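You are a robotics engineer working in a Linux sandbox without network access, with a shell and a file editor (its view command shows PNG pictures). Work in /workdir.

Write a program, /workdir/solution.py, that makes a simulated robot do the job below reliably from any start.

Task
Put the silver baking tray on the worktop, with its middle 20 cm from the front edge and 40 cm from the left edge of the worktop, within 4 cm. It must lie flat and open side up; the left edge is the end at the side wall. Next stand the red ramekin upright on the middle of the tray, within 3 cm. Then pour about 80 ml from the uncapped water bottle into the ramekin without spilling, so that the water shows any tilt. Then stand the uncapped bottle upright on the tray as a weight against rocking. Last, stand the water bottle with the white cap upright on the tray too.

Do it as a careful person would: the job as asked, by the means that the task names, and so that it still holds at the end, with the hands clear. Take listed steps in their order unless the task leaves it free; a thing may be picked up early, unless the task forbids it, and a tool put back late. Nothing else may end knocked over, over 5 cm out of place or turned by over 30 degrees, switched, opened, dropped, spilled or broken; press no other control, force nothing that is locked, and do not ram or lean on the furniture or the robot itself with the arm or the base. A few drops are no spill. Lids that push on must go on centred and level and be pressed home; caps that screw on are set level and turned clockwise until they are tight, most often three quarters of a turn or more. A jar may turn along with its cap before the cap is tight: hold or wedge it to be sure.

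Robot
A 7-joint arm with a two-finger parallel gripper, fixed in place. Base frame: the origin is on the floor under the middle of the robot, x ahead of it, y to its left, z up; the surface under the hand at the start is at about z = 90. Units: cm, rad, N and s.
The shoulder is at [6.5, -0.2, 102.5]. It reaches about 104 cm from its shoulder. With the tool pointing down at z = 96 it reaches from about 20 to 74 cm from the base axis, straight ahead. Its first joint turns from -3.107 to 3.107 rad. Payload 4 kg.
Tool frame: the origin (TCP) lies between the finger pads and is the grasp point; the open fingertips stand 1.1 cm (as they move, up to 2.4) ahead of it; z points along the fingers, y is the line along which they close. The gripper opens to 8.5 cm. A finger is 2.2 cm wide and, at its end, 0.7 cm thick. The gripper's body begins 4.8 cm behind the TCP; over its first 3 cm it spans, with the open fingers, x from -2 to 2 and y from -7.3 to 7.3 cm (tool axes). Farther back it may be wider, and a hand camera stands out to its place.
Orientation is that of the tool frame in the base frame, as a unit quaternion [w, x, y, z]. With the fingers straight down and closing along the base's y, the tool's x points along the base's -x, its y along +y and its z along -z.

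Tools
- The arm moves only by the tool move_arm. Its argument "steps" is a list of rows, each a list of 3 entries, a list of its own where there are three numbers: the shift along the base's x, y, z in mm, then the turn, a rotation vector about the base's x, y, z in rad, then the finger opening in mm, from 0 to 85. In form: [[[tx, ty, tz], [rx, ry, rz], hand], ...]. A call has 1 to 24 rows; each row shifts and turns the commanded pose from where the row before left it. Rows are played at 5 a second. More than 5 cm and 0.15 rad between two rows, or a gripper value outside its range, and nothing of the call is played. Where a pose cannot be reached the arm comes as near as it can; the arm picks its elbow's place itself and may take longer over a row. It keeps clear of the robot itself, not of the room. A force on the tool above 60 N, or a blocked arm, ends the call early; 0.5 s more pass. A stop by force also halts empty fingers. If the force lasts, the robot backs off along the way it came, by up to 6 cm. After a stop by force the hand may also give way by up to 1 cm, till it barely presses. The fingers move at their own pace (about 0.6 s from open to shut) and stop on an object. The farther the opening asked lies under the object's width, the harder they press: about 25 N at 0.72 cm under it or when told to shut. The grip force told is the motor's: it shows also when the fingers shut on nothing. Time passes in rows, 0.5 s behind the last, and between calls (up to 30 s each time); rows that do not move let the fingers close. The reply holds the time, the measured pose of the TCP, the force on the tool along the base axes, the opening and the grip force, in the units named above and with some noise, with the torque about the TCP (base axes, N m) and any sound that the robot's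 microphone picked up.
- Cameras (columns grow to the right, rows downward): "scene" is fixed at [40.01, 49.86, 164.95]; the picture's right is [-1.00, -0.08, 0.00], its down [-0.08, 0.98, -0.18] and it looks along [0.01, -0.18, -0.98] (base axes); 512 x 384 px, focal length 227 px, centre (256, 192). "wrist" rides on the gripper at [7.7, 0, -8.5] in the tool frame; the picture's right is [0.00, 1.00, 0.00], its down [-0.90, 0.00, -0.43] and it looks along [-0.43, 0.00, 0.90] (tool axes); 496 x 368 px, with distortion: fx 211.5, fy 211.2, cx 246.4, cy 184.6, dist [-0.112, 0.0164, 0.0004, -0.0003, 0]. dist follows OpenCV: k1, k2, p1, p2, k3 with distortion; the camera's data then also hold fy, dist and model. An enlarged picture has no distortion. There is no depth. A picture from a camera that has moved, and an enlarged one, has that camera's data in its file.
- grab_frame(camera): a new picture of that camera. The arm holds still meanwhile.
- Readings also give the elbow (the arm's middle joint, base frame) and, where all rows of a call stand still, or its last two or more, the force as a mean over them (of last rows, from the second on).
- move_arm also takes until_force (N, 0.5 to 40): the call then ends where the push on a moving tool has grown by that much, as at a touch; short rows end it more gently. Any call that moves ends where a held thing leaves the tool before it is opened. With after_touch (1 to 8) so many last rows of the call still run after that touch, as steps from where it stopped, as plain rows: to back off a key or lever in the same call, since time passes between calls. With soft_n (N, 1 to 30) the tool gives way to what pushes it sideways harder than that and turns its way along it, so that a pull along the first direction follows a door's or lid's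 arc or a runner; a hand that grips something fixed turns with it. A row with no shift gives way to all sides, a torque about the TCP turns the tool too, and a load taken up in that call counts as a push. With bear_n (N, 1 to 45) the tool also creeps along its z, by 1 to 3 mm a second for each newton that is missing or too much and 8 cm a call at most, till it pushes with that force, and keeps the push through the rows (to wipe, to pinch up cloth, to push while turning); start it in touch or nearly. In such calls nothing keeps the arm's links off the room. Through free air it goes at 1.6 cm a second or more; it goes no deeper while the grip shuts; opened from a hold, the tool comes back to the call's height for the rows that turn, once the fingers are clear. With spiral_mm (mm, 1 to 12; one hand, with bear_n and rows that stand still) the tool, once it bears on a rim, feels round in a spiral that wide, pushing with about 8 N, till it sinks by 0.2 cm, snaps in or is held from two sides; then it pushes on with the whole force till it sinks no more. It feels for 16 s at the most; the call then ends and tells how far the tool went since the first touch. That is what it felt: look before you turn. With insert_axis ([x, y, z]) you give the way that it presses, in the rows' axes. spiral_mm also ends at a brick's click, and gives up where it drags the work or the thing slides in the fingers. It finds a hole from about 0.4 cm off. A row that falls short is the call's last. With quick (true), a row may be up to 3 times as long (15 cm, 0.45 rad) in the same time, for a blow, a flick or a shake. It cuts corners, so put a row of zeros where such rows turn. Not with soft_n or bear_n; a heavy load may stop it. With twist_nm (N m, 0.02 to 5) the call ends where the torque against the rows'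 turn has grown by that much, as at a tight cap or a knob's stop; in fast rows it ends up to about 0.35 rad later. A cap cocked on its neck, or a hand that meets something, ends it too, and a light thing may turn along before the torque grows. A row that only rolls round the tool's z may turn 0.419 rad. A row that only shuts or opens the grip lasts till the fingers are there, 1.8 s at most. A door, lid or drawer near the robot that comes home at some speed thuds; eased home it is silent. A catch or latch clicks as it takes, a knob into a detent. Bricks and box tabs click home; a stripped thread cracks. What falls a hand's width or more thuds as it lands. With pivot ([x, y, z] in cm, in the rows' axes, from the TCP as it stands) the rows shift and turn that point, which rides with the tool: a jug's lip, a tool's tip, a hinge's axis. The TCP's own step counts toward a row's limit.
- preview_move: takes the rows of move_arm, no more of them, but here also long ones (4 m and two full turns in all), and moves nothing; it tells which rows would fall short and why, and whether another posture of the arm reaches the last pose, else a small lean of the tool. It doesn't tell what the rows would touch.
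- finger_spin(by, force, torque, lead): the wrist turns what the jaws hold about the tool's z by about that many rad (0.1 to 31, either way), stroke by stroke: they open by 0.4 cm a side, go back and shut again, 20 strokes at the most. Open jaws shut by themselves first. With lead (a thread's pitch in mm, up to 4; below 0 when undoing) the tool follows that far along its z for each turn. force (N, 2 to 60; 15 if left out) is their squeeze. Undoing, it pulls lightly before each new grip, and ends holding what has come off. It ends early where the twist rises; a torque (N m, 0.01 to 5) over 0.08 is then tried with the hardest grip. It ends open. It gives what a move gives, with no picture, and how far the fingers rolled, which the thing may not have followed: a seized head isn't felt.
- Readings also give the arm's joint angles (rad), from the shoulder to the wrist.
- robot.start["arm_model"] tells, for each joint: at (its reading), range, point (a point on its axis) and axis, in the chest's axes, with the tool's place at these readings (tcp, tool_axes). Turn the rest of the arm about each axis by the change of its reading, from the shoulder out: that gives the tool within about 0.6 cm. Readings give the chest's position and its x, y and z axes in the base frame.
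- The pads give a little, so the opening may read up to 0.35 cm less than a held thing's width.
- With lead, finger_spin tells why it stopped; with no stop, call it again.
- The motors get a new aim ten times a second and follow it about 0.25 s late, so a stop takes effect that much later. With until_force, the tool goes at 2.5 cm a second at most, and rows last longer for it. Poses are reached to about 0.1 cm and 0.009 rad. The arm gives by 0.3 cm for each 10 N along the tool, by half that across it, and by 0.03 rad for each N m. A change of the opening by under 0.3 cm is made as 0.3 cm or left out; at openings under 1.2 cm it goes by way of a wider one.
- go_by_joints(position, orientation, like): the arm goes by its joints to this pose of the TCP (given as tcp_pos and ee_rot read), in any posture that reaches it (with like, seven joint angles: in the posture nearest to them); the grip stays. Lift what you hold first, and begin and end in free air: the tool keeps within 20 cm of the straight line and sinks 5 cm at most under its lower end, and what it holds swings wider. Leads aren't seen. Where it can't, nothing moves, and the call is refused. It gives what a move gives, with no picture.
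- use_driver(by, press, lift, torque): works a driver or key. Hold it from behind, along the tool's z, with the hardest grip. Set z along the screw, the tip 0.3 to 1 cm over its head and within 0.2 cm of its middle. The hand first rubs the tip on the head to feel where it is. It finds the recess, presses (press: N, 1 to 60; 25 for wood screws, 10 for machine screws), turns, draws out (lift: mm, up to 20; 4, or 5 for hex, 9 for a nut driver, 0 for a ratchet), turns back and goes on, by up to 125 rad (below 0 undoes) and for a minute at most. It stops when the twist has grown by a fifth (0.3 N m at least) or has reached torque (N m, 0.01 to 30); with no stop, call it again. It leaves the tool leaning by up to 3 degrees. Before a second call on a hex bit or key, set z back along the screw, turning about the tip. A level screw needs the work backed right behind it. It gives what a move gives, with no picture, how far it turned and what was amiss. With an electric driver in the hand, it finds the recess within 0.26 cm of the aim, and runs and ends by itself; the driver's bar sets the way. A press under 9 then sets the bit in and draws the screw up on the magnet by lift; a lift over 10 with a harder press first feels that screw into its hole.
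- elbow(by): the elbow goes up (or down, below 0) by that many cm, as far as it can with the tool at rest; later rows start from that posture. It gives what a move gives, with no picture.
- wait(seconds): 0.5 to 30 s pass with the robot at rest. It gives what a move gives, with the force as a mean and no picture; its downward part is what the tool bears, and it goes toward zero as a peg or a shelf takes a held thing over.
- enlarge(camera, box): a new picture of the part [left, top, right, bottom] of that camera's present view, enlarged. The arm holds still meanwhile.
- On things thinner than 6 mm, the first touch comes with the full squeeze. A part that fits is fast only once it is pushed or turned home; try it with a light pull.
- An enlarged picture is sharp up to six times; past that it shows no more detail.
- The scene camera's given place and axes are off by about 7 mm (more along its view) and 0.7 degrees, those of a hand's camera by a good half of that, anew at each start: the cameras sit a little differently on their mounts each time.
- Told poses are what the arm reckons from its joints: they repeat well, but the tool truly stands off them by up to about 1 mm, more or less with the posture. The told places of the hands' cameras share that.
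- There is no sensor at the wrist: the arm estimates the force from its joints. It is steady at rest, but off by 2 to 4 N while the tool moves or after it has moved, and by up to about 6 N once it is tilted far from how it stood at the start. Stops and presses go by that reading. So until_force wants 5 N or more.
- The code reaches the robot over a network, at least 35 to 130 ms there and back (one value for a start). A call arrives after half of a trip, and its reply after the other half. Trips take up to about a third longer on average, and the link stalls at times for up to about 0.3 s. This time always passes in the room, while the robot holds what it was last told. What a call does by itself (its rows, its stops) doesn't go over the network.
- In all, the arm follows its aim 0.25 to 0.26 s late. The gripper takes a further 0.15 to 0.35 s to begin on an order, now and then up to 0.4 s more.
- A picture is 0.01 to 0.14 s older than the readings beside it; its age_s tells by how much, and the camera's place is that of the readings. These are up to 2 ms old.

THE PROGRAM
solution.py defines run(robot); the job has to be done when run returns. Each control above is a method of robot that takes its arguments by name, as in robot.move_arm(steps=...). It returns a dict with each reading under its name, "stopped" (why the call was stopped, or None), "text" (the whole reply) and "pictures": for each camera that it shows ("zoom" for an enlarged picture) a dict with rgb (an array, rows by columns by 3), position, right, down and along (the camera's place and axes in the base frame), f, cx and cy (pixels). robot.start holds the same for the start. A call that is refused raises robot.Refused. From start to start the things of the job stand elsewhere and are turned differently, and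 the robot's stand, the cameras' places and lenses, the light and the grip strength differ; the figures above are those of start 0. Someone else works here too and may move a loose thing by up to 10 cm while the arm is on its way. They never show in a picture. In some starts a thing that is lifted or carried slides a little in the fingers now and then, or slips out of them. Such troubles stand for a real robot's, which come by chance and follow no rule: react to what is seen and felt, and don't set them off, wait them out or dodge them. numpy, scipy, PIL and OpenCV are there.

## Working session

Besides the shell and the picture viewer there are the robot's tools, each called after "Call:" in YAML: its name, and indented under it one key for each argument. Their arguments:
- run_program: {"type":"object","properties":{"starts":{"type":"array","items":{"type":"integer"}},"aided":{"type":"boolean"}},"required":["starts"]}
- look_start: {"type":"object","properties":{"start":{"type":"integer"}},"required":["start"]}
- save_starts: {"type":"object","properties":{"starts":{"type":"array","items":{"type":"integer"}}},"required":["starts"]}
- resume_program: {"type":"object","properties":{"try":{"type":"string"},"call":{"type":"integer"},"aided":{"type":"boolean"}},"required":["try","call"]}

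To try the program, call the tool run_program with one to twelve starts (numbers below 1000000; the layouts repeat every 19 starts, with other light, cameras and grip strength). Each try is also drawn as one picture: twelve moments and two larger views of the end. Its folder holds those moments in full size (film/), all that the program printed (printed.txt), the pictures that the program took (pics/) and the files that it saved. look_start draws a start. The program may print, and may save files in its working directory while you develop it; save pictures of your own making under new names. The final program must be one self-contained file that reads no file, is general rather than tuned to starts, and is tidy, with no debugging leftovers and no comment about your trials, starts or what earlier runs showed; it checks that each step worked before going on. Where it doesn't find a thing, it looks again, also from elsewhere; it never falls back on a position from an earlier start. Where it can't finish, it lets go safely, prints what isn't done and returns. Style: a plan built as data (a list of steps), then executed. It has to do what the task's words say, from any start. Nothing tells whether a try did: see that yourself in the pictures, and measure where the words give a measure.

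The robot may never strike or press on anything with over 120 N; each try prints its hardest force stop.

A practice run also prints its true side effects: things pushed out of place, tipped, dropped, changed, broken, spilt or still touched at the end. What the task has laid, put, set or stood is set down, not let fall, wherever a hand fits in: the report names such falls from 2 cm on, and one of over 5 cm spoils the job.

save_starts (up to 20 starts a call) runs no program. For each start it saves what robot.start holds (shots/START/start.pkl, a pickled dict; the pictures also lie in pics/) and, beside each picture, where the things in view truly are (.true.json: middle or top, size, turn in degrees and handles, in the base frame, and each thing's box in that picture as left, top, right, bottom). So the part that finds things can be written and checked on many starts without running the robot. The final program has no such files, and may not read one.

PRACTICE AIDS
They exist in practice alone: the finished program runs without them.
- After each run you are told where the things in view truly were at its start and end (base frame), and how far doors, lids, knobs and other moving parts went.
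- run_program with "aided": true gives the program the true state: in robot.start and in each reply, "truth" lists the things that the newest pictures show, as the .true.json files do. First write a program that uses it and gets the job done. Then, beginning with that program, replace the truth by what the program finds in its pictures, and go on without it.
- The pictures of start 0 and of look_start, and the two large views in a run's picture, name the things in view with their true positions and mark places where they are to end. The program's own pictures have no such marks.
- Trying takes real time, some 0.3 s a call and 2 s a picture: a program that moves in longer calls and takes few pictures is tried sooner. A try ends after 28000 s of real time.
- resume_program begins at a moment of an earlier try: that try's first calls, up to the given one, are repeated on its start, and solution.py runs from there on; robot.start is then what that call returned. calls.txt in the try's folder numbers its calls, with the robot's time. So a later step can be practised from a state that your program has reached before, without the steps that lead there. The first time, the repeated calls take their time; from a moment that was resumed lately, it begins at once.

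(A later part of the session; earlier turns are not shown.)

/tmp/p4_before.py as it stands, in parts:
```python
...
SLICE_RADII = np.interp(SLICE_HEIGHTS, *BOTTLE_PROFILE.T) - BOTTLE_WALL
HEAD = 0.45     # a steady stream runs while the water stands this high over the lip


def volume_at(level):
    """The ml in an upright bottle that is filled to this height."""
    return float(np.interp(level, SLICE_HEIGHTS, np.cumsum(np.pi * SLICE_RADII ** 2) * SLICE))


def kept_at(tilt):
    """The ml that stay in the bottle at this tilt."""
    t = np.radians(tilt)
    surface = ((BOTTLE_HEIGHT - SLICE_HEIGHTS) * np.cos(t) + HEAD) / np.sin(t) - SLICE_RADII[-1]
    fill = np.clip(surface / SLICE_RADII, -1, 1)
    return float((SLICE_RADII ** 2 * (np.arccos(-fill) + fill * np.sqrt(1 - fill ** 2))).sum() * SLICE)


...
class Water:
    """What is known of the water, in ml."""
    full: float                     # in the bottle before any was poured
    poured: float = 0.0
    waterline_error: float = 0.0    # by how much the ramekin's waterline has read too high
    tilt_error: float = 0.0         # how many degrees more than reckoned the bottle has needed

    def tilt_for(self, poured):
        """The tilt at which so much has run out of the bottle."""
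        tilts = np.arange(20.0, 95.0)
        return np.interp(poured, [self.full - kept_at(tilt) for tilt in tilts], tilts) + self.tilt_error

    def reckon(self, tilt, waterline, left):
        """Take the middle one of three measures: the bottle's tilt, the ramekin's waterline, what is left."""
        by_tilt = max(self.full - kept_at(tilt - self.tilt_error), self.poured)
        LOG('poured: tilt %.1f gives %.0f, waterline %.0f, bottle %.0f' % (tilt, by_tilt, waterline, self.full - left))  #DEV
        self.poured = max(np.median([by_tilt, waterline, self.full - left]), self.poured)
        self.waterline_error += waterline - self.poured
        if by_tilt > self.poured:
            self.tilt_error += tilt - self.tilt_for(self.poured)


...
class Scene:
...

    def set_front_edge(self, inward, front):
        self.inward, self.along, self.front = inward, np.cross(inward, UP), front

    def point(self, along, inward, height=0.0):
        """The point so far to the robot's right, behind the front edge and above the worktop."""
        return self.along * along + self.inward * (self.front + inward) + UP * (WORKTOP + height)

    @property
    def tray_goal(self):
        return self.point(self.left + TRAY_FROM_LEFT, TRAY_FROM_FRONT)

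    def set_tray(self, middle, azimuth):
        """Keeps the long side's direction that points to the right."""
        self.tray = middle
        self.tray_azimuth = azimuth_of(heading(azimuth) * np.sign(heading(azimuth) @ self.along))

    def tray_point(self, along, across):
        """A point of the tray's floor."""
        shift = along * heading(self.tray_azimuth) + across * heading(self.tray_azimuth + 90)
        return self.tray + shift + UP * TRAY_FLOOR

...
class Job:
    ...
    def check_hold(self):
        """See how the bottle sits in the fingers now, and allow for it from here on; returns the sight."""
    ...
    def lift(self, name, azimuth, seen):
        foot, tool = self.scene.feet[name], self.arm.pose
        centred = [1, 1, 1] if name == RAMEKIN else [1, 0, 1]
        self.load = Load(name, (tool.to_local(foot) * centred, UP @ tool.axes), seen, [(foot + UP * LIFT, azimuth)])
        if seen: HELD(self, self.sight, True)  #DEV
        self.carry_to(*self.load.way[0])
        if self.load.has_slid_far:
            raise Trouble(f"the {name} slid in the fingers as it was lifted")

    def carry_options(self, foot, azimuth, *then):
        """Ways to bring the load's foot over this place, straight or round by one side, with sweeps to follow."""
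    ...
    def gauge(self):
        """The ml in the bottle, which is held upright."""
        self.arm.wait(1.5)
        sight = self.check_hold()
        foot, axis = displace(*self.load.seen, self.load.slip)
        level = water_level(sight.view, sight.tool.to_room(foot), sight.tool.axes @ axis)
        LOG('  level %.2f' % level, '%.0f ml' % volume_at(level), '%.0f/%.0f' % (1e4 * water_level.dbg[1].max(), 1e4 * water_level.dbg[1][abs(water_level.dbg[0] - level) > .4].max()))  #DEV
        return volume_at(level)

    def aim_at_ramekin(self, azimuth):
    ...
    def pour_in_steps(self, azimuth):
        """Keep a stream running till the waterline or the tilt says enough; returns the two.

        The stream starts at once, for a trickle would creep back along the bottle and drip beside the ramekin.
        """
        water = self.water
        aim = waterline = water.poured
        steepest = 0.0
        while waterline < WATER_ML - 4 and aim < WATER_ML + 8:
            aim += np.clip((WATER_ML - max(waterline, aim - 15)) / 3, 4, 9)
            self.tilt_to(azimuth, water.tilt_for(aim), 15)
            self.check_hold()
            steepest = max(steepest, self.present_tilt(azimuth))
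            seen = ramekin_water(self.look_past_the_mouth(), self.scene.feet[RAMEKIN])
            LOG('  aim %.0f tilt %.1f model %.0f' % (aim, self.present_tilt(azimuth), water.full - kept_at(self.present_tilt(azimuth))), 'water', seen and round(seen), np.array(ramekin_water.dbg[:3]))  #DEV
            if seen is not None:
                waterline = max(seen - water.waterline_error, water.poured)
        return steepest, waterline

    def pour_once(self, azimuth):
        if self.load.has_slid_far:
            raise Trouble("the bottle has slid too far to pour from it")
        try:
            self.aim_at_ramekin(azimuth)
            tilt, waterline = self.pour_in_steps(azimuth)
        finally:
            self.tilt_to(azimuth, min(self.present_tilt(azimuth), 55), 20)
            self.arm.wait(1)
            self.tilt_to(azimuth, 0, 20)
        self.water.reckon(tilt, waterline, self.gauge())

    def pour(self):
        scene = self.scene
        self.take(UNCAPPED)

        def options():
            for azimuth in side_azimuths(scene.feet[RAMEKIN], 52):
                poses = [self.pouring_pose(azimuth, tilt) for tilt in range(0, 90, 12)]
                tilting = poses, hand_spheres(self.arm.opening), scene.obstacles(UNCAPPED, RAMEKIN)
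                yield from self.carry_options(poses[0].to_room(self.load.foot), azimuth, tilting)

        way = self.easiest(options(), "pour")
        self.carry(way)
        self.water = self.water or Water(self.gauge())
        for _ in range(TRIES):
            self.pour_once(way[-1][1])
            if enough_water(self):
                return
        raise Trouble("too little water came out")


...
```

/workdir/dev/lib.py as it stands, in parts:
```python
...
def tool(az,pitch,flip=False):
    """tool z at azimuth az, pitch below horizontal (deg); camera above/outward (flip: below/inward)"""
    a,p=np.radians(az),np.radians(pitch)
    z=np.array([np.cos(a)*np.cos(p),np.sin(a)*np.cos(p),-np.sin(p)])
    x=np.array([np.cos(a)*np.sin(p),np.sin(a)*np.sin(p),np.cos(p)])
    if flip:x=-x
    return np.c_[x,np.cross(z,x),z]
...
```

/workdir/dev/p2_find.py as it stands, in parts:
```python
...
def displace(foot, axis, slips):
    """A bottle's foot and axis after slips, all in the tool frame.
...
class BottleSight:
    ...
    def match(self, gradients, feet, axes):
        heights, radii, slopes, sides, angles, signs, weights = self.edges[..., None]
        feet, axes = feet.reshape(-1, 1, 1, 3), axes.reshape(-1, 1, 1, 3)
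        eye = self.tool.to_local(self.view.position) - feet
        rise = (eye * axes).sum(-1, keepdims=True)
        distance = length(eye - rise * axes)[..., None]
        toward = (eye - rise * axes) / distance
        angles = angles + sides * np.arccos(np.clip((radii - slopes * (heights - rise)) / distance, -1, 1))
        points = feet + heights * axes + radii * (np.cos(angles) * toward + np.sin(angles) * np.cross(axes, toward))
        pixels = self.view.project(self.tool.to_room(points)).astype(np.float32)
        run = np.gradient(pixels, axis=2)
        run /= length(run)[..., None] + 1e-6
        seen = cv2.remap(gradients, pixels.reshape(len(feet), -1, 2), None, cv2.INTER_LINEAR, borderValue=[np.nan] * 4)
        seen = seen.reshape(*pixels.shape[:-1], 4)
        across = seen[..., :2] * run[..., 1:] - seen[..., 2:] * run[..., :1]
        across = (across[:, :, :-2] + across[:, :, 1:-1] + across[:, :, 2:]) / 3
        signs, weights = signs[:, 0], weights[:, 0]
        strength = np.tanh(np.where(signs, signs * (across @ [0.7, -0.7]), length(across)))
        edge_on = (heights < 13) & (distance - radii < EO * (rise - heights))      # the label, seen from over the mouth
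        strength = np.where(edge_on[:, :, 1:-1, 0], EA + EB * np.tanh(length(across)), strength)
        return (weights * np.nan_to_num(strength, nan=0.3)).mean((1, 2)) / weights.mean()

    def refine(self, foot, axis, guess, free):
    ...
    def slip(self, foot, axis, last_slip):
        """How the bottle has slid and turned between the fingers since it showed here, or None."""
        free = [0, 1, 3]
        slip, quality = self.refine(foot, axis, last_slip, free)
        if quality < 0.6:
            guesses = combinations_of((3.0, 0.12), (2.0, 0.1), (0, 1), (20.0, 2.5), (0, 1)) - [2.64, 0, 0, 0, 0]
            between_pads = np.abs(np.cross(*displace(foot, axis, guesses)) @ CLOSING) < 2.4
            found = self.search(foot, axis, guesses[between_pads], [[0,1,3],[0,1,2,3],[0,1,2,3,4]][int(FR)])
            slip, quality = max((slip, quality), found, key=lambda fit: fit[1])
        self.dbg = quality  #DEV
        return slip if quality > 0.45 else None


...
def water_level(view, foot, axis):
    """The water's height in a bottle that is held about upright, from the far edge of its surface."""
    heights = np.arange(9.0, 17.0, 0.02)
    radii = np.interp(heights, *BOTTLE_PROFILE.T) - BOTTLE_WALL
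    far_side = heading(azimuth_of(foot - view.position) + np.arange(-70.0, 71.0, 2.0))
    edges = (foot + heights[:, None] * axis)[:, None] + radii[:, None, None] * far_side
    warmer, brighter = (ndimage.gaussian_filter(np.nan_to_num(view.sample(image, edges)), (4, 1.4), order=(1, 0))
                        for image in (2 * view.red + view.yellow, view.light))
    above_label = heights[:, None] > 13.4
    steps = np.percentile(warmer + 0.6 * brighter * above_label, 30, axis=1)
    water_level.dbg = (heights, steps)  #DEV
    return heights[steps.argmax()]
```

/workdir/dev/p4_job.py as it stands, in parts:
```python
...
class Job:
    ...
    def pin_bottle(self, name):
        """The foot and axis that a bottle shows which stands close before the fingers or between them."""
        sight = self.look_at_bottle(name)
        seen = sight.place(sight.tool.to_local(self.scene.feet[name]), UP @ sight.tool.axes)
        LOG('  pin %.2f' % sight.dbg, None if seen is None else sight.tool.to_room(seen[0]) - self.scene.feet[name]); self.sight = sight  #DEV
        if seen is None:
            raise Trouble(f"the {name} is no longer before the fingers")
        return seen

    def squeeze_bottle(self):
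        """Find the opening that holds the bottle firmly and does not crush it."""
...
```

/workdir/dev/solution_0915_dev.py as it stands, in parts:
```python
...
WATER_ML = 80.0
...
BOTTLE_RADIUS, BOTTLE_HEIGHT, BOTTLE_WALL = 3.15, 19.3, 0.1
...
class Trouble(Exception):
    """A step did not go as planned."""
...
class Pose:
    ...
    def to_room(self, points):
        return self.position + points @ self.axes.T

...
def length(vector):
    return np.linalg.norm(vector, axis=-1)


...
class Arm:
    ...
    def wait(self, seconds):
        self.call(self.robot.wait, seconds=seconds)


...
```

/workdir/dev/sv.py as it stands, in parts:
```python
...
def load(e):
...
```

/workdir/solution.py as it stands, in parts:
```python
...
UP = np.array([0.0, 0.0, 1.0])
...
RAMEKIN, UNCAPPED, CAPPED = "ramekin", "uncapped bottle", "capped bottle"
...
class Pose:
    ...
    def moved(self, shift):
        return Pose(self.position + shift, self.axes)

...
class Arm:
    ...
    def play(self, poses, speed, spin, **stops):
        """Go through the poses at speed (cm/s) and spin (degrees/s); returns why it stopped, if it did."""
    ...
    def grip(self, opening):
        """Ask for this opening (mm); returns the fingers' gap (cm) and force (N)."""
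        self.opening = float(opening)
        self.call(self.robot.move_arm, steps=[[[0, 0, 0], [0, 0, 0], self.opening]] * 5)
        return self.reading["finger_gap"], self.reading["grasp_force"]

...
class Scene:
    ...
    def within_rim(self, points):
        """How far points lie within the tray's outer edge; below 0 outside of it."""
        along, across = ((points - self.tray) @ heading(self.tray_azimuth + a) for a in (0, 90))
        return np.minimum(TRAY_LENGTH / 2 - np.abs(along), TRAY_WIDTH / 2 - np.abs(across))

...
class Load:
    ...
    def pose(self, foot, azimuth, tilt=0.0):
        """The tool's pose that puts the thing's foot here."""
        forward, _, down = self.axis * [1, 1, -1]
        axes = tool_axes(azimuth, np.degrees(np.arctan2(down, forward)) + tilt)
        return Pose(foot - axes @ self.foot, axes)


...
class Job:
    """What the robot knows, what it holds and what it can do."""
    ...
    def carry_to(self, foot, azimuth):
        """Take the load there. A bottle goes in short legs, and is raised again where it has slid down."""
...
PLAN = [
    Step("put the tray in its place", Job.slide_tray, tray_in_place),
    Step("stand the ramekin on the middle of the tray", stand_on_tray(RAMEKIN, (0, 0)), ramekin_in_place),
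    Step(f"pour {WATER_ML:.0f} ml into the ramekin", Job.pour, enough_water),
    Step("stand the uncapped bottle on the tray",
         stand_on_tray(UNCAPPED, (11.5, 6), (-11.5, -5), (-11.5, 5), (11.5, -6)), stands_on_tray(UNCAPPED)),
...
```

```bash
cd /workdir && for v in ".1 .2 .3 1" ".1 .25 .25 1"; do echo "E $v"; E="$v" python3 dev/h9.py 0 v; done; time E=".1 .2 .3 1" python3 dev/h9.py 8
```

```text
E .1 .2 .3 1
ns/029_start59:170 capped q 0.53 rival 0.43 slip [-2.69  0.04 -0.04 -0.42  0.  ] err 0.47 tilt 0 est 1
ns/029_start59:172 capped q 0.55 rival 0.41 slip [-2.61  0.09 -0.01  0.41  0.  ] err 0.51 tilt 0 est 1
ns/030_start58:61 uncapped q 0.64 rival 0.52 slip [-3.47  0.24 -0.   -0.31  0.  ] err 0.17 tilt 0 est 0
ns/030_start58:63 uncapped q 0.66 rival 0.44 slip [-3.48  0.24 -0.02 -0.28  0.  ] err 0.29 tilt 0 est 0
ns/030_start68:133 uncapped q 0.62 rival 0.46 slip [-0.82  0.77  0.    6.64  0.  ] err 0.04 tilt 3 est 3
ns/030_start68:135 uncapped q 0.63 rival 0.46 slip [-0.79  0.78 -0.01  6.82  0.  ] err 0.09 tilt 0 est 0
ns/030_start68:137 uncapped q 0.63 rival 0.45 slip [-0.82  0.76  0.    6.67  0.  ] err 0.05 tilt 0 est 1
s/039_start208:69 uncapped q 0.57 rival 0.51 slip [-3.86  1.17  0.04 11.54  0.  ] err 0.47 tilt 9 est 11
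s/039_start208:71 uncapped q 0.57 rival 0.49 slip [-3.92  1.08  0.04 12.19  0.  ] err 0.57 tilt 2 est 0
s/039_start208:73 uncapped q 0.56 rival 0.48 slip [-3.85  1.17  0.1  11.65  0.  ] err 0.49 tilt 2 est 0
s/039_start208:75 uncapped q 0.56 rival 0.50 slip [-3.83  1.18  0.1  11.7   0.  ] err 0.54 tilt 2 est 0
s/040_start214:130 uncapped q 0.51 rival 0.47 slip [-1.05  1.87  0.01 17.96  0.  ] err 0.08 tilt 15 est 15
s/040_start214:132 uncapped q 0.50 rival 0.45 slip [-1.03  1.88 -0.01 17.    0.  ] err 0.20 tilt 4 est 3
s/040_start214:134 uncapped q 0.52 rival 0.46 slip [-1.15  1.73  0.01 18.85  0.  ] err 0.13 tilt 3 est 4
s/040_start214:136 uncapped q 0.50 rival 0.46 slip [-1.04  1.72  0.01 19.75  0.  ] err 0.20 tilt 3 est 5
ns/040_start72:159 capped q 0.53 rival 0.43 slip [-1.36  0.76  0.05  5.45  0.  ] err 0.15 tilt 3 est 2
ns/040_start72:161 capped q 0.62 rival 0.44 slip [-1.38  0.75  0.04  5.32  0.  ] err 0.09 tilt 1 est 0
big 17 q min/med 0.5 0.56 rival med/max 0.46 0.52 margin min/med 0.04 0.1 err med/max 0.2 0.57
E .1 .25 .25 1
ns/029_start59:170 capped q 0.53 rival 0.44 slip [-2.69  0.04 -0.04 -0.42  0.  ] err 0.47 tilt 0 est 1
ns/029_start59:172 capped q 0.55 rival 0.42 slip [-2.61  0.09 -0.01  0.41  0.  ] err 0.51 tilt 0 est 1
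ns/030_start58:61 uncapped q 0.64 rival 0.52 slip [-3.47  0.24 -0.   -0.31  0.  ] err 0.17 tilt 0 est 0
ns/030_start58:63 uncapped q 0.66 rival 0.46 slip [-3.48  0.24 -0.02 -0.28  0.  ] err 0.29 tilt 0 est 0
ns/030_start68:133 uncapped q 0.62 rival 0.47 slip [-0.82  0.77  0.    6.64  0.  ] err 0.04 tilt 3 est 3
ns/030_start68:135 uncapped q 0.63 rival 0.48 slip [-0.79  0.78 -0.01  6.82  0.  ] err 0.09 tilt 0 est 0
ns/030_start68:137 uncapped q 0.63 rival 0.46 slip [-0.82  0.76  0.    6.67  0.  ] err 0.05 tilt 0 est 1
s/039_start208:69 uncapped q 0.57 rival 0.52 slip [-3.86  1.17  0.04 11.54  0.  ] err 0.47 tilt 9 est 11
s/039_start208:71 uncapped q 0.57 rival 0.51 slip [-3.91  1.09  0.04 12.33  0.  ] err 0.57 tilt 2 est 1
s/039_start208:73 uncapped q 0.57 rival 0.50 slip [-3.85  1.18  0.1  11.62  0.  ] err 0.49 tilt 2 est 0
s/039_start208:75 uncapped q 0.57 rival 0.52 slip [-3.83  1.18  0.1  11.82  0.  ] err 0.56 tilt 2 est 0
s/040_start214:130 uncapped q 0.52 rival 0.47 slip [-1.05  1.86  0.01 17.95  0.  ] err 0.08 tilt 15 est 15
s/040_start214:132 uncapped q 0.51 rival 0.46 slip [-1.04  1.89 -0.01 16.91  0.  ] err 0.21 tilt 4 est 3
s/040_start214:134 uncapped q 0.53 rival 0.46 slip [-1.11  1.74  0.02 19.09  0.  ] err 0.10 tilt 3 est 4
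s/040_start214:136 uncapped q 0.51 rival 0.46 slip [-1.04  1.72  0.01 19.78  0.  ] err 0.21 tilt 3 est 5
ns/040_start72:159 capped q 0.53 rival 0.44 slip [-1.36  0.76  0.05  5.45  0.  ] err 0.15 tilt 3 est 2
ns/040_start72:161 capped q 0.62 rival 0.45 slip [-1.38  0.75  0.04  5.32  0.  ] err 0.09 tilt 1 est 0
big 17 q min/med 0.51 0.57 rival med/max 0.46 0.52 margin min/med 0.05 0.09 err med/max 0.21 0.57
s/040_start214:130 uncapped q 0.51 rival 0.47 slip [-1.05  1.87  0.01 17.96  0.  ] err 0.08 tilt 15 est 15
s/040_start214:136 uncapped q 0.50 rival 0.46 slip [-1.04  1.72  0.01 19.75  0.  ] err 0.20 tilt 3 est 5
big 17 q min/med 0.5 0.56 rival med/max 0.46 0.52 margin min/med 0.04 0.1 err med/max 0.2 0.57
normal 151 q min/med 0.62 0.74 rival med/max 0.54 0.64 margin min/med 0.06 0.2 err med/max 0.16 0.51
real	2m45.630s
user	5m3.141s
sys	0m21.202s
```

```bash
cd /workdir && python3 - <<'EOF'
p='/workdir/dev/p2_find.py'; s=open('/tmp/p2_before.py').read()
def rep(old,new):
    global s
    assert s.count(old)==1,old; s=s.replace(old,new)
rep('''        return (weights * np.nan_to_num(strength, nan=0.3)).mean((1, 2)) / weights.mean()
''','''        label_edge_on = (heights < 13) & (distance - radii < 0.1 * (rise - heights))    # it then shows as an outline
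        strength = np.where(label_edge_on[:, :, 1:-1, 0], 0.2 + 0.3 * np.tanh(length(across)), strength)
        return (weights * np.nan_to_num(strength, nan=0.3)).mean((1, 2)) / weights.mean()
''')
rep("        free = [0, 1, 3]\n","        free = [0, 1, 2, 3]\n")
rep('''    """The water's height in a bottle that is held about upright, from the far edge of its surface."""''',
    '''    """The water's height in a bottle that is held about upright, from the far edge of its surface; or None."""''')
rep('''    return heights[steps.argmax()]
''','''    level = heights[steps.argmax()]
    return level if steps.max() > 1.4 * steps[np.abs(heights - level) > 0.4].max() else None
''')
open(p,'w').write(s)

p='/workdir/dev/p4_job.py'; s=open('/tmp/p4_before.py').read()
rep('''HEAD = 0.45     # a steady stream runs while the water stands this high over the lip
''','''HEAD = 0.45     # a steady stream runs while the water stands this high over the lip
RUN_ON = 8.0    # ml that still run out while the bottle tilts back
''')
rep('''    full: float                     # in the bottle before any was poured
''','''    gauged: float                   # in the bottle before any was poured; None if its level did not show
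''')
rep('''    def tilt_for(self, poured):
''','''    @property
    def full(self):
        return self.gauged or volume_at(BOTTLE_HEIGHT)

    def tilt_for(self, poured):
''')
rep('''        """Take the middle one of three measures: the bottle's tilt, the ramekin's waterline, what is left."""
        by_tilt = max(self.full - kept_at(tilt - self.tilt_error), self.poured)
        LOG('poured: tilt %.1f gives %.0f, waterline %.0f, bottle %.0f' % (tilt, by_tilt, waterline, self.full - left))  #DEV
        self.poured = max(np.median([by_tilt, waterline, self.full - left]), self.poured)
        self.waterline_error += waterline - self.poured
        if by_tilt > self.poured:
            self.tilt_error += tilt - self.tilt_for(self.poured)
''','''        """Go by the ramekin's waterline, unless both the bottle's tilt and what is left in it say otherwise."""
        by_tilt = max(self.full - kept_at(tilt - self.tilt_error) + RUN_ON, self.poured)
        by_gauge = self.gauged - left if self.gauged and left else waterline
        LOG('poured: tilt %.1f gives %.0f, waterline %.0f, bottle %.0f' % (tilt, by_tilt, waterline, by_gauge))  #DEV
        self.poured = max(np.median([by_tilt, waterline, by_gauge]), self.poured)
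        self.waterline_error += waterline - self.poured
        if by_tilt > self.poured:
            self.tilt_error += tilt - self.tilt_for(self.poured - RUN_ON)
''')
rep('''        """The ml in the bottle, which is held upright."""
        self.arm.wait(1.5)
        sight = self.check_hold()
        foot, axis = displace(*self.load.seen, self.load.slip)
        level = water_level(sight.view, sight.tool.to_room(foot), sight.tool.axes @ axis)
        LOG('  level %.2f' % level, '%.0f ml' % volume_at(level), '%.0f/%.0f' % (1e4 * water_level.dbg[1].max(), 1e4 * water_level.dbg[1][abs(water_level.dbg[0] - level) > .4].max()))  #DEV
        return volume_at(level)
''','''        """The ml in the bottle, which is held upright; None if its level does not show clearly."""
        self.arm.wait(1.5)
        sight = self.check_hold()
        foot, axis = displace(*self.load.seen, self.load.slip)
        level = water_level(sight.view, sight.tool.to_room(foot), sight.tool.axes @ axis)
        LOG('  level', level and '%.2f %.0f ml' % (level, volume_at(level)), '%.0f/%.0f' % (1e4 * water_level.dbg[1].max(), 1e4 * water_level.dbg[1][abs(water_level.dbg[0] - (level or 0)) > .4].max()))  #DEV
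        return None if level is None or self.load.has_slid_far else volume_at(level)
''')
rep('''        steepest = 0.0
        while waterline < WATER_ML - 4 and aim < WATER_ML + 8:
''','''        steepest, seen = 0.0, None
        while waterline < WATER_ML - 4 and aim < WATER_ML + (-RUN_ON if seen is None else 8):
''')
rep('''        if self.load.has_slid_far:
            raise Trouble("the bottle has slid too far to pour from it")
        try:
''','''        in_bottle = self.gauge()
        if self.load.has_slid_far:
            raise Trouble("the bottle has slid too far to pour from it")
        self.water = self.water or Water(in_bottle)
        try:
''')
rep('''        self.water = self.water or Water(self.gauge())
''','')
rep('''        self.water.reckon(tilt, waterline, self.gauge())
''','''        self.water.reckon(tilt, waterline, self.gauge())
        print(f"The ramekin holds about {self.water.poured:.0f} ml")
''')
open(p,'w').write(s)
EOF
python3 dev/h9.py 0; grep -n "def pour_in_steps" -A 48 dev/p4_job.py
```

```text
s/040_start214:130 uncapped q 0.51 rival 0.47 slip [-1.05  1.87  0.01 17.96  0.  ] err 0.08 tilt 15 est 15
s/040_start214:136 uncapped q 0.50 rival 0.46 slip [-1.04  1.72  0.01 19.75  0.  ] err 0.20 tilt 3 est 5
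big 17 q min/med 0.5 0.56 rival med/max 0.46 0.52 margin min/med 0.04 0.1 err med/max 0.2 0.57
644:    def pour_in_steps(self, azimuth):
645-        """Keep a stream running till the waterline or the tilt says enough; returns the two.
646-
647-        The stream starts at once, for a trickle would creep back along the bottle and drip beside the ramekin.
648-        """
649-        water = self.water
650-        aim = waterline = water.poured
651-        steepest, seen = 0.0, None
652-        while waterline < WATER_ML - 4 and aim < WATER_ML + (-RUN_ON if seen is None else 8):
653-            aim += np.clip((WATER_ML - max(waterline, aim - 15)) / 3, 4, 9)
654-            self.tilt_to(azimuth, water.tilt_for(aim), 15)
655-            self.check_hold()
656-            steepest = max(steepest, self.present_tilt(azimuth))
657-            seen = ramekin_water(self.look_past_the_mouth(), self.scene.feet[RAMEKIN])
658-            LOG('  aim %.0f tilt %.1f model %.0f' % (aim, self.present_tilt(azimuth), water.full - kept_at(self.present_tilt(azimuth))), 'water', seen and round(seen), np.array(ramekin_water.dbg[:3]))  #DEV
659-            if seen is not None:
660-                waterline = max(seen - water.waterline_error, water.poured)
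661-        return steepest, waterline
662-
663-    def pour_once(self, azimuth):
664-        in_bottle = self.gauge()
665-        if self.load.has_slid_far:
666-            raise Trouble("the bottle has slid too far to pour from it")
667-        self.water = self.water or Water(in_bottle)
668-        try:
669-            self.aim_at_ramekin(azimuth)
670-            tilt, waterline = self.pour_in_steps(azimuth)
671-        finally:
672-            self.tilt_to(azimuth, min(self.present_tilt(azimuth), 55), 20)
673-            self.arm.wait(1)
674-            self.tilt_to(azimuth, 0, 20)
675-        self.water.reckon(tilt, waterline, self.gauge())
676-        print(f"The ramekin holds about {self.water.poured:.0f} ml")
677-
678-    def pour(self):
679-        scene = self.scene
680-        self.take(UNCAPPED)
681-
682-        def options():
683-            for azimuth in side_azimuths(scene.feet[RAMEKIN], 52):
684-                poses = [self.pouring_pose(azimuth, tilt) for tilt in range(0, 90, 12)]
685-                tilting = poses, hand_spheres(self.arm.opening), scene.obstacles(UNCAPPED, RAMEKIN)
686-                yield from self.carry_options(poses[0].to_room(self.load.foot), azimuth, tilting)
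687-
688-        way = self.easiest(options(), "pour")
689-        self.carry(way)
690-        for _ in range(TRIES):
691-            self.pour_once(way[-1][1])
692-            if enough_water(self):
```

```bash
cd /workdir && python3 - <<'EOF'
p='/workdir/dev/p4_job.py'; s=open(p).read()
def rep(old,new):
    global s
    assert s.count(old)==1,old; s=s.replace(old,new)
rep('''        steepest, seen = 0.0, None
        while waterline < WATER_ML - 4 and aim < WATER_ML + (-RUN_ON if seen is None else 8):
''','''        steepest, most = 0.0, WATER_ML
        while waterline < WATER_ML - 4 and aim < most:
''')
rep('''            if seen is not None:
                waterline = max(seen - water.waterline_error, water.poured)
''','''            if seen is None:
                most = WATER_ML - RUN_ON
            else:
                most, waterline = WATER_ML + 4, max(seen - water.waterline_error, water.poured)
''')
open(p,'w').write(s)
EOF
cat dev/build.py; cat dev/resume.py; sed -n 1,255p dev/p2_find.py
```

```text
import sys,re
dev=len(sys.argv)<2 or sys.argv[1]!='final'
out=''
for f in('p1_base','p2_find','p3_arm','p4_job'):
    t=open(f'/workdir/dev/{f}.py').read()
    t=re.sub(r'^from p\d_\w+ import \*  #DEV\n','',t)
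    out+=t
if dev: out=out.replace('from devlog import',"import sys; sys.path.insert(0,'/workdir/dev')\nfrom devlog import")
else: out=''.join(l for l in out.splitlines(True) if not l.rstrip().endswith('#DEV'))
open('/workdir/solution.py','w').write(out); print(len(out.splitlines()),'lines')
import sys; sys.path.insert(0,'/workdir/dev')
from p4_job import *
import pickle
def resumed(robot,opening):
    st=dict(robot.start)
    D=pickle.load(open('/workdir/runs/015_start44/data.pkl','rb'))['start']
    st.setdefault('arm_model',D['arm_model']); st['pictures']=D['pictures']
    class R:
        start=st; Refused=robot.Refused
        def __getattr__(s,k): return getattr(robot,k)
    job=Job(R()); job.arm.opening=float(opening); return job
from p1_base import *  #DEV


# ---------------------------------------------------------------- finding things

def woodness(view):
    """1 on bare wood, 0 on anything grey."""
    return np.clip((view.red + view.yellow - 0.22) / 0.2, 0, 1)


def redness(view):
    """Above 0 on the ramekin's outside; the colours of very dark parts mean nothing."""
    return np.clip(view.red - view.yellow, 0, 0.8) * (cv2.blur(np.nan_to_num(view.light, nan=5), (5, 5)) > 3.2)


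def balance_colours(camera, views):
    """Take the colour cast from the grey parts of these views."""
    ratios = np.vstack([v.ratios[(v.light > 3.8) & (v.light < 5.45)] for v in views])
    warmth = ratios.sum(1)
    camera.cast = np.median(ratios[warmth < np.percentile(warmth, [10, 90]).mean() - 0.1], 0)


def grain_matches(views, plane):
    """Spots of wood grain that two views share, as (view, ray, other view, other ray)."""
    maps = []
    for view in views:
        grain = view.sample(view.light, plane)
        facing = (view.position - plane)[..., 2] / length(view.position - plane) > 0.4
        wood = facing & (view.sample(woodness(view), plane) > 0.5)
        grain = np.nan_to_num(grain)
        grain = ndimage.gaussian_filter(grain, 1) - ndimage.gaussian_filter(grain, 5)
        maps.append((np.clip(128 + 900 * grain, 0, 255).astype(np.uint8), ndimage.minimum_filter(wood, 15)))
    for i, j in combinations(range(len(views)), 2):
        (one, wood_one), (other, wood_other) = maps[i], maps[j]
        spots = cv2.goodFeaturesToTrack(one, 120, 0.01, 9, mask=(wood_one & wood_other).astype(np.uint8), blockSize=13)
        if spots is None:
            continue
        found, there, _ = cv2.calcOpticalFlowPyrLK(one, other, spots, None, winSize=(21, 21), maxLevel=2)
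        again, back, _ = cv2.calcOpticalFlowPyrLK(other, one, found, None, winSize=(21, 21), maxLevel=2)
        good = (there & back).ravel().astype(bool) & (length(again - spots).ravel() < 0.5)
        rays = []
        for view, cells in ((views[i], spots), (views[j], found)):
            row, column = cells[good, 0, 1:], cells[good, 0, :1]
            points = plane[0, 0] + row * (plane[1, 0] - plane[0, 0]) + column * (plane[0, 1] - plane[0, 0])
            rays += [view, (points - view.position) @ view.axes]
        yield rays


def calibrate(camera, views, middle):
    """Fit the camera's mount so that the views agree on where the worktop's grain lies."""
    def on_surface(view, rays):
        rays = rays @ view.axes.T
        return (view.position + rays * (middle[2] - view.position[2]) / rays[:, 2:])[:, :2]

    def misfit(error, matches):
        camera.set_mount(error)
        gaps = [on_surface(one, rays) - on_surface(other, other_rays) for one, rays, other, other_rays in matches]
        return np.r_[np.concatenate(gaps).ravel() / 0.08, error / 0.5]

    for _ in range(2):
        matches = list(grain_matches(views, grid(middle, 60, 0.25)))
        if sum(len(match[1]) for match in matches) < 30:
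            return
        camera.set_mount(optimize.least_squares(misfit, camera.error, loss="soft_l1", args=(matches,)).x)
    camera.dbg = (sum(len(m[1]) for m in matches), np.median(np.abs(misfit(camera.error, matches))) * .08, camera.error)  #DEV


def mosaic(views, feature, plane):
    """A feature of the pictures laid onto a level plane."""
    return seen_mean(np.array([view.sample(feature(view), plane) for view in views]), 0, least=1e-6)


def outer_edge(wood, plane, azimuth):
    """The line across this azimuth at which the wood begins: (its length in sight, azimuth, offset)."""
    normal, cell = heading(azimuth), length(plane[1, 0] - plane[0, 0])
    offsets = plane @ normal
    rise = np.nan_to_num(np.dstack(np.gradient(wood))) @ normal[:2]
    near_first_wood = np.abs(offsets - np.percentile(offsets[wood > 0.5], 2)) < 5
    votes, bounds = np.histogram(offsets[near_first_wood], np.arange(-150, 150, 0.25),
                                 weights=rise[near_first_wood] * cell)
    votes = np.convolve(votes, np.hanning(11), "same")
    return votes.max(), azimuth, bounds[votes.argmax()] + 0.125


def find_front_edge(views, middle):
    """The direction into the worktop and the front edge's distance from the robot, or None."""
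    plane = grid(middle, 70, 0.5)
    wood = mosaic(views, woodness, plane)
    if (wood > 0.5).sum() < 2000:
        return None
    lines = [outer_edge(wood, plane, a) for a in azimuth_of(middle) + np.arange(-90, 90, 1.5)]
    rough = max(lines, key=lambda line: line[0] * (line[2] > 10))[1]
    extent, azimuth, offset = max(outer_edge(wood, plane, a) for a in rough + np.arange(-1.5, 1.5, 0.1))
    return (heading(azimuth), offset) if extent > 30 else None


def find_left_edge(views, middle, inward, front):
    """The left edge's offset along the front edge, or None."""
    plane = grid(middle, 90, 0.5)
    wood = mosaic(views, woodness, plane)
    wood[np.abs(plane @ inward - front - 16) > 15] = np.nan
    if not (wood > 0.5).any():
        return None
    extent, _, offset = outer_edge(wood, plane, azimuth_of(inward) - 90)
    return offset if extent > 12 else None


def tray_outline(azimuth, margin):
    """Points along the straight parts of the tray's rim, moved outward by margin."""
    along, across = heading(azimuth), heading(azimuth + 90)
    half_length, half_width = TRAY_LENGTH / 2, TRAY_WIDTH / 2
    sides = [(along, half_length, across, half_width), (across, half_width, along, half_length)]
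    return np.vstack([np.arange(2 - reach, reach - 1.9)[:, None] * run + sign * (out + margin) * normal
                      for run, reach, normal, out in sides for sign in (1, -1)])


def find_tray(views, near, reach):
    """The tray's middle (at the height of near) and its long side's azimuth, or None."""
    rim = near + UP * TRAY_HEIGHT
    plane = grid(rim, reach + 26, 1.0)
    wood = np.nan_to_num(mosaic(views, woodness, plane), nan=0.4).astype(np.float32)
    guesses = []
    for azimuth in np.arange(0.0, 180.0, 3.0):
        kernel = np.zeros((53, 53), np.float32)
        for margin, sign in ((1.2, 1), (-1.2, -1)):
            cells = np.round(tray_outline(azimuth, margin)[:, :2] + 26).astype(int)
            np.add.at(kernel, tuple(cells.T), sign)
        fit = cv2.matchTemplate(wood, kernel, cv2.TM_CCORR)
        i, j = np.unravel_index(fit.argmax(), fit.shape)
        guesses.append((fit[i, j], *plane[i + 26, j + 26, :2], azimuth))
    maps = [(view, woodness(view)) for view in views]

    def contrast(pose, margin):
        outside, inside = (np.r_[pose[:2], rim[2]] + tray_outline(pose[2], m) for m in (margin, -margin))
        steps = [view.sample(image, outside) - view.sample(image, inside) for view, image in maps]
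        return np.nan_to_num(seen_mean(seen_mean(np.array(steps), 0, least=1e-6), least=0.5))

    pose, _ = climb(lambda p: contrast(p, 0.6) + contrast(p, 0.3) + contrast(p, 0.15),
                    np.array(max(guesses)[1:]), [0.7, 0.7, 2])
    find_tray.dbg = contrast(pose, 0.8)  #DEV
    return (np.r_[pose[:2], near[2]], pose[2]) if contrast(pose, 0.8) > 0.55 else None


def find_ramekin(views, near, reach):
    """The foot of an upright ramekin that stands at the height of near, or None."""
    circle = heading(np.arange(0.0, 360.0, 7.5))
    maps = [(view, redness(view)) for view in views]

    def ring(middles, radius):
        points = middles[..., None, :] + radius * circle
        return seen_mean(np.array([view.sample(image, points) for view, image in maps]), 0, least=1e-6)

    def contrast(middles, slack):
        """Red on the rim's outer edge, and none within it nor beyond it."""
        rim = np.sqrt(np.max([ring(middles, RAMEKIN_RADIUS - 0.1 + s) for s in slack], 0))
        within, beyond = ring(middles, RAMEKIN_RADIUS - 0.9), ring(middles, RAMEKIN_RADIUS + 0.6)
        return np.nan_to_num(seen_mean(rim - 2 * within - 0.3 * beyond, least=0.45))

    plane = grid(near + UP * RAMEKIN_HEIGHT, reach + RAMEKIN_RADIUS, 0.35)
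    reddest = np.nan_to_num([view.sample(image, plane) for view, image in maps]).max(0)
    guesses = plane[(ndimage.maximum_filter(reddest, 27) > 0.25) & (np.abs(plane - near)[..., :2].max(-1) < reach)]
    if not len(guesses):
        return None
    guess = guesses[contrast(guesses, (-0.2, 0, 0.2)).argmax()]
    fit, score = climb(lambda p: contrast(np.r_[p[:2], guess[2]], [np.clip(p[2], -0.25, 0.25)]),
                       np.r_[guess[:2], 0], [0.15, 0.15, 0.1])
    find_ramekin.dbg = score  #DEV
    return np.r_[fit[:2], near[2]] if score > 0.18 else None


def find_far_rim(view, near):
    """The foot of a ramekin close to near whose far rim shows through the tilted bottle, or None."""
    red = redness(view)
    arc = heading(azimuth_of(np.cross(UP, view.axes[:, 0])) + np.arange(-80.0, 81.0, 5.0))
    feet = near + np.pad(combinations_of((1.5, 0.06), (1.5, 0.06)), [(0, 0), (0, 1)])
    on, within, beyond = (view.sample(red, (feet + UP * RAMEKIN_HEIGHT)[:, None] + (RAMEKIN_RADIUS + out) * arc)
                          for out in (-0.1, -0.6, 0.4))
    scores = np.nan_to_num(seen_mean(np.tanh((on - np.maximum(within, beyond)) / 0.1)))
    find_far_rim.dbg = scores.max()  #DEV
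    return feet[scores.argmax()] if scores.max() > 0.3 else None


def label_hue(view):
    """Above 0 on a bottle's cream label, below 0 on its brown band; 0 on wood and on grey."""
    hue = np.clip(view.yellow - 1.75 * view.red, -0.15, 0.2) * np.clip((view.yellow - 0.08) / 0.1, 0, 1)
    plain = (view.light < 3.9) | (view.red - view.yellow > 0.15)
    return np.where(plain, 0, hue)


def bottle_face(view, feet, heights, sides):
    """Points on the side of upright bottles that faces the camera, indexed [bottle, height, side]."""
    toward = flat(view.position - feet)[..., None, None, :]
    toward /= length(toward)[..., None]
    radius = np.interp(heights, *BOTTLE_PROFILE.T)[:, None]
    bulge = np.sqrt(np.maximum(radius ** 2 - sides ** 2, 0))
    return (feet[..., None, None, :] + heights[:, None, None] * UP
            + sides[:, None] * np.cross(UP, toward) + bulge[..., None] * toward)


def label_match(view, hue, feet, step):
    """How well the view shows a bottle's label above each of these feet."""
    heights, sides = np.arange(7.0, 14.2, step), np.arange(-4.0, 4.01, step)
    profile = np.interp(heights, [7.7, 8.2, 8.7, 9.4, 12.3, 13.0], [-0.2, -0.8, -0.7, 1, 1, 0])
    pattern = profile[:, None] * np.interp(np.abs(sides), [2.8, 3.3], [1, 0])
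    pattern = (pattern - pattern.mean()) / pattern.std()
    seen = view.sample(hue, bottle_face(view, feet, heights, sides))
    seen = seen.reshape(*seen.shape[:-2], -1)
    seen = seen - seen_mean(seen)[..., None]
    return seen_mean(seen * pattern.ravel(), least=0.75) / np.sqrt(seen_mean(seen ** 2) + 0.03 ** 2)


def find_bottles(views, near, reach, least):
    """The feet of upright bottles that stand at the height of near, the surest first."""
    hues = [cv2.GaussianBlur(label_hue(view), (0, 0), 0.6) for view in views]

    def match(feet, step):
        """The views count the more, the more from the side they see the label."""
        scores = np.array([label_match(view, hue, feet, step) for view, hue in zip(views, hues)])
        sight_lines = np.array([feet + UP * 10.5 - view.position for view in views])
        weights = (length(flat(sight_lines)) / length(sight_lines)) ** 2
        return np.nansum(weights * scores, 0) / (weights * np.where(np.isfinite(scores), 1, 0.5)).sum(0)

    plane = grid(near, reach, 0.7)
    hints = [view.sample(cv2.blur(hue, (5, 5)), plane + UP * 11) > 0.07 for view, hue in zip(views, hues)]
    guesses = plane[ndimage.maximum_filter(np.any(hints, 0), 9)]
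    scores = match(guesses, 0.5) if len(guesses) else np.zeros(1)
    fits = []
    while scores.max() > least - 0.15 and len(fits) < 6:
        fits.append(climb(lambda p: match(np.r_[p, near[2]], 0.2), guesses[scores.argmax(), :2], [0.4, 0.4]))
        scores[length(guesses - guesses[scores.argmax()]) < 5.5] = 0
    feet = []
    find_bottles.dbg = []  #DEV
    for spot, score in sorted(fits, key=lambda fit: -fit[1]):
        if score > least and all(length(spot - foot[:2]) > 5.5 for foot in feet):
            feet.append(np.r_[spot, near[2]])
            find_bottles.dbg.append(score)  #DEV
    return feet


def shoulder_of(view, foot):
    return bottle_face(view, foot, np.arange(13.5, 16.1, 0.25), np.arange(-1.8, 1.9, 0.3)).reshape(-1, 3)


def has_clear_shoulder(views, foot):
    """Above its label a bottle looks greyish, not like the wood behind it."""
    return not any(seen_mean(view.sample(view.red + view.yellow, shoulder_of(view, foot))) > 0.43 for view in views)


def cap_whiteness(views, foot):
    """How much whiter than its shoulder a bottle's top is, in the view where it is least so."""
    top = grid(foot + UP * (BOTTLE_HEIGHT + 0.35), 0.75, 0.25).reshape(-1, 3)
    lifts = []
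    for view in views:
        blue = view.light - (view.red + 2 * view.yellow) / 3
        on_top, on_shoulder = (view.sample(blue, points) for points in (top, shoulder_of(view, foot)))
```

```bash
cd /workdir && cat > dev/x_drop.py <<'EOF'

# ---- staged drop of the ramekin over the tray's rim (experiment only)
_carry = Job.carry
_done = []
def _staged(self, way):
    if self.load.name == RAMEKIN and not _done:
        _done.append(1)
        start, end = self.load.way[-1][0], way[-1][0]
        want = [-2.5, -1.0, 0.5, 2.0, 3.2, 4.2][int(abs(self.robot.start['tcp_pos'][0]) * 1000 + self.first_view.light[50, 50] * 1000) % 6]
        line = np.linspace(start, end, 300)
        spot = line[np.abs(self.scene.within_rim(line) - want).argmin()]
        self.carry_to(spot, way[-1][1])
        self.arm.grip(25); self.arm.play([self.arm.pose.moved(UP * 5)], 8, 10); self.arm.grip(0)
        print('staged drop at', want)
        raise Trouble('staged drop')
    _carry(self, way)
Job.carry = _staged
del PLAN[2:]
EOF
python3 dev/build.py && cat dev/x_drop.py >> solution.py
```

```text
1533 lines
```

Call:
run_program:
  starts: [200,201,202,203,204,205]
  aided: true

```text
start 200: the program ran to its end; ended at 198 s after 89 calls; force stops 0; side effects: none; picture: runs/041_start200/film.png
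truly, at the start (base frame, cm): baking tray middle [54.4, 43.7, 90.9], turned -44.0 degrees; worktop end top [31.8, 50.2, 90.0], turned -45.0 degrees; ramekin middle [41.9, 17.4, 92.3], turned -130.0 degrees; baking sheet top [54.4, 43.7, 90.4], turned -44.0 degrees; water bottle middle [53.0, 10.1, 99.6], turned 41.0 degrees; water bottle middle [62.9, 4.2, 99.6], turned -154.0 degrees; bottle cap middle [62.9, 4.2, 108.9], turned -154.0 degrees
truly, at the end (base frame, cm): baking tray middle [27.6, 46.3, 90.9], turned -45.0 degrees; worktop end top [31.8, 50.2, 90.0], turned -45.0 degrees; ramekin middle [27.6, 45.9, 92.7], turned -143.0 degrees; baking sheet top [27.6, 46.3, 90.4], turned -45.0 degrees; water bottle middle [53.0, 10.1, 99.6], turned 41.0 degrees; water bottle middle [62.9, 4.2, 99.6], turned -154.0 degrees; dial middle [-0.7, 60.1, 94.8], turned to 0.0 degrees (shut 0.0, open 355.0); kitchen timer middle [-0.7, 60.1, 91.7], turned -30.0 degrees
truly, parts that move: dial turns from 0 (shut) to 355 (open) degrees: 0 at the start, 0 to 0 on the way, 0 at the end; spray bottle trigger turns from 0 (shut) to 20 (open) degrees: -0 at the start, -0 to -0 on the way, -0 at the end
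staged drop at -2.5
Could not yet stand the ramekin on the middle of the tray: staged drop
Could not yet stand the ramekin on the middle of the tray: the ramekin is no longer where it was

start 201: the program ran to its end; ended at 227 s after 106 calls; force stops 0; side effects: none; picture: runs/041_start201/film.png
truly, at the start (base frame, cm): baking tray middle [50.2, 43.2, 90.9], turned -45.0 degrees; worktop end top [31.8, 50.2, 90.0], turned -45.0 degrees; ramekin middle [38.0, 19.9, 92.3], turned 146.0 degrees; baking sheet top [50.2, 43.2, 90.4], turned -45.0 degrees; water bottle middle [46.0, 9.5, 99.6], turned 20.0 degrees; water bottle middle [59.9, 4.5, 99.6], turned 62.0 degrees; bottle cap middle [59.9, 4.5, 108.9], turned 62.0 degrees
truly, at the end (base frame, cm): baking tray middle [28.2, 45.7, 90.9], turned -46.0 degrees; worktop end top [31.8, 50.2, 90.0], turned -45.0 degrees; ramekin middle [28.1, 45.8, 92.7], turned 90.0 degrees; baking sheet top [28.2, 45.7, 90.4], turned -46.0 degrees; water bottle middle [46.0, 9.5, 99.6], turned 20.0 degrees; water bottle middle [59.9, 4.5, 99.6], turned 62.0 degrees; dial middle [-0.7, 60.1, 94.8], turned to 0.0 degrees (shut 0.0, open 355.0)
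truly, parts that move: dial turns from 0 (shut) to 355 (open) degrees: 0 at the start, 0 to 0 on the way, 0 at the end; spray bottle trigger turns from 0 (shut) to 20 (open) degrees: -0 at the start, -0 to -0 on the way, -0 at the end
staged drop at -1.0
Could not yet stand the ramekin on the middle of the tray: staged drop
Could not yet stand the ramekin on the middle of the tray: the ramekin is no longer where it was
Could not yet stand the ramekin on the middle of the tray: the ramekin is no longer where it was

start 202: the program ran to its end; ended at 296 s after 136 calls; force stops 0; side effects: none; picture: runs/041_start202/film.png
truly, at the start (base frame, cm): baking tray middle [49.8, 48.9, 90.9], turned 136.0 degrees; worktop end top [28.3, 53.8, 90.0], turned -45.0 degrees; ramekin middle [40.4, 22.1, 92.3], turned -133.0 degrees; baking sheet top [49.8, 48.9, 90.4], turned 136.0 degrees; water bottle middle [46.9, 11.4, 99.6], turned -117.0 degrees; water bottle middle [58.8, 9.3, 99.6], turned -175.0 degrees; bottle cap middle [58.8, 9.3, 108.9], turned -175.0 degrees; bottle cap middle [62.2, -5.6, 90.7], turned -45.0 degrees
truly, at the end (base frame, cm): baking tray middle [24.2, 49.5, 90.9], turned 135.0 degrees; worktop end top [28.3, 53.8, 90.0], turned -45.0 degrees; ramekin middle [23.8, 49.2, 92.7], turned -173.0 degrees; baking sheet top [24.2, 49.5, 90.4], turned 135.0 degrees; water bottle middle [46.9, 11.4, 99.6], turned -117.0 degrees; water bottle middle [58.8, 9.3, 99.6], turned -175.0 degrees; dial middle [-4.3, 63.6, 94.8], turned to 0.0 degrees (shut 0.0, open 355.0); kitchen timer middle [-4.3, 63.6, 91.7], turned -30.0 degrees
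truly, parts that move: dial turns from 0 (shut) to 355 (open) degrees: 0 at the start, 0 to 0 on the way, 0 at the end
staged drop at 0.5
Could not yet stand the ramekin on the middle of the tray: staged drop
Could not yet stand the ramekin on the middle of the tray: the fingers met something on their way down
Could not yet stand the ramekin on the middle of the tray: the fingers met something on their way down
Could not yet stand the ramekin on the middle of the tray: the ramekin is no longer where it was
Could not yet stand the ramekin on the middle of the tray: the ramekin is no longer where it was

start 203: the program ran to its end; ended at 232 s after 105 calls; force stops 0; side effects: none; picture: runs/041_start203/film.png
truly, at the start (base frame, cm): baking tray middle [36.7, 51.4, 90.9], turned -46.0 degrees; worktop end top [24.7, 57.3, 90.0], turned -45.0 degrees; ramekin middle [33.2, 26.2, 92.3], turned -45.0 degrees; baking sheet top [36.7, 51.4, 90.4], turned -46.0 degrees; water bottle middle [46.5, 20.2, 99.6], turned 101.0 degrees; water bottle middle [60.9, 12.7, 99.6], turned -123.0 degrees; bottle cap middle [60.9, 12.7, 108.9], turned -123.0 degrees
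truly, at the end (base frame, cm): baking tray middle [20.5, 53.1, 90.9], turned -45.0 degrees; worktop end top [24.7, 57.3, 90.0], turned -45.0 degrees; ramekin middle [20.4, 52.6, 92.7], turned -81.0 degrees; baking sheet top [20.5, 53.1, 90.4], turned -45.0 degrees; water bottle middle [46.5, 20.2, 99.6], turned 101.0 degrees; water bottle middle [60.9, 12.7, 99.6], turned -123.0 degrees; dial middle [-7.8, 67.2, 94.8], turned to 0.0 degrees (shut 0.0, open 355.0); kitchen timer middle [-7.8, 67.2, 91.7], turned -30.0 degrees
truly, parts that move: right tin cupboard door turns from 0 (shut) to 85 (open) degrees: 0 at the start, 0 to 0 on the way, 0 at the end; dial turns from 0 (shut) to 355 (open) degrees: 0 at the start, 0 to 0 on the way, 0 at the end
staged drop at -1.0
Could not yet stand the ramekin on the middle of the tray: staged drop
Could not yet stand the ramekin on the middle of the tray: the ramekin is no longer where it was
Could not yet stand the ramekin on the middle of the tray: the ramekin is no longer where it was

start 204: the program ran to its end; ended at 207 s after 81 calls; force stops 0; side effects: none; picture: runs/041_start204/film.png
truly, at the start (base frame, cm): baking tray middle [50.2, 50.2, 90.9], turned -45.0 degrees; worktop end top [31.8, 57.3, 90.0], turned -45.0 degrees; ramekin middle [38.9, 23.8, 92.3], turned 14.0 degrees; baking sheet top [50.2, 50.2, 90.4], turned -45.0 degrees; water bottle middle [46.8, 16.0, 99.6], turned 126.0 degrees; water bottle middle [61.8, 21.1, 99.6], turned -45.0 degrees; dial middle [-0.7, 67.2, 94.8], turned to 0.0 degrees (shut 0.0, open 355.0)
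truly, at the end (base frame, cm): baking tray middle [27.6, 53.0, 90.9], turned -45.0 degrees; worktop end top [31.8, 57.3, 90.0], turned -45.0 degrees; ramekin middle [34.6, 33.1, 94.1], turned 16.0 degrees; baking sheet top [27.6, 53.0, 90.4], turned -45.0 degrees; water bottle middle [46.8, 16.0, 99.6], turned 126.0 degrees; water bottle middle [61.8, 21.1, 99.6], turned -45.0 degrees; bottle cap middle [61.8, 21.1, 108.9], turned -45.0 degrees
truly, parts that move: dial turns from 0 (shut) to 355 (open) degrees: 0 at the start, 0 to 0 on the way, 0 at the end
staged drop at 0.5
Could not yet stand the ramekin on the middle of the tray: staged drop
Could not yet stand the ramekin on the middle of the tray: the ramekin is no longer where it was
Could not yet stand the ramekin on the middle of the tray: the ramekin is no longer where it was
Could not yet stand the ramekin on the middle of the tray: the ramekin is no longer where it was
Could not yet stand the ramekin on the middle of the tray: the ramekin is no longer where it was
Could not yet stand the ramekin on the middle of the tray: the ramekin is no longer where it was
Not done: stand the ramekin on the middle of the tray

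start 205: the program ran to its end; ended at 260 s after 123 calls; force stops 0; side effects: none; picture: runs/041_start205/film.png
truly, at the start (base frame, cm): baking tray middle [44.5, 50.1, 90.9], turned -45.0 degrees; worktop end top [28.3, 53.8, 90.0], turned -45.0 degrees; ramekin middle [34.1, 20.9, 92.3], turned 173.0 degrees; baking sheet top [44.5, 50.1, 90.4], turned -45.0 degrees; water bottle middle [47.4, 7.7, 99.6], turned 60.0 degrees; water bottle middle [62.6, 8.6, 99.6], turned 97.0 degrees; bottle cap middle [62.6, 8.6, 108.9], turned 97.0 degrees; bottle cap middle [62.2, -5.6, 90.7], turned -45.0 degrees
truly, at the end (base frame, cm): baking tray middle [24.1, 49.8, 90.9], turned -45.0 degrees; worktop end top [28.3, 53.8, 90.0], turned -45.0 degrees; ramekin middle [24.4, 49.3, 92.7], turned 141.0 degrees; baking sheet top [24.1, 49.8, 90.4], turned -45.0 degrees; water bottle middle [47.4, 7.7, 99.6], turned 60.0 degrees; water bottle middle [62.6, 8.6, 99.6], turned 97.0 degrees; dial middle [-4.3, 63.6, 94.8], turned to 0.0 degrees (shut 0.0, open 355.0); kitchen timer middle [-4.3, 63.6, 91.7], turned -30.0 degrees
truly, parts that move: dial turns from 0 (shut) to 355 (open) degrees: 0 at the start, 0 to 0 on the way, 0 at the end
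staged drop at -1.0
Could not yet stand the ramekin on the middle of the tray: staged drop
Could not yet stand the ramekin on the middle of the tray: the ramekin is no longer where it was
Could not yet stand the ramekin on the middle of the tray: the ramekin is no longer where it was
Could not yet stand the ramekin on the middle of the tray: the ramekin is no longer where it was
Skipped a view: the robot refused a move: it found no way there; nothing moved
```

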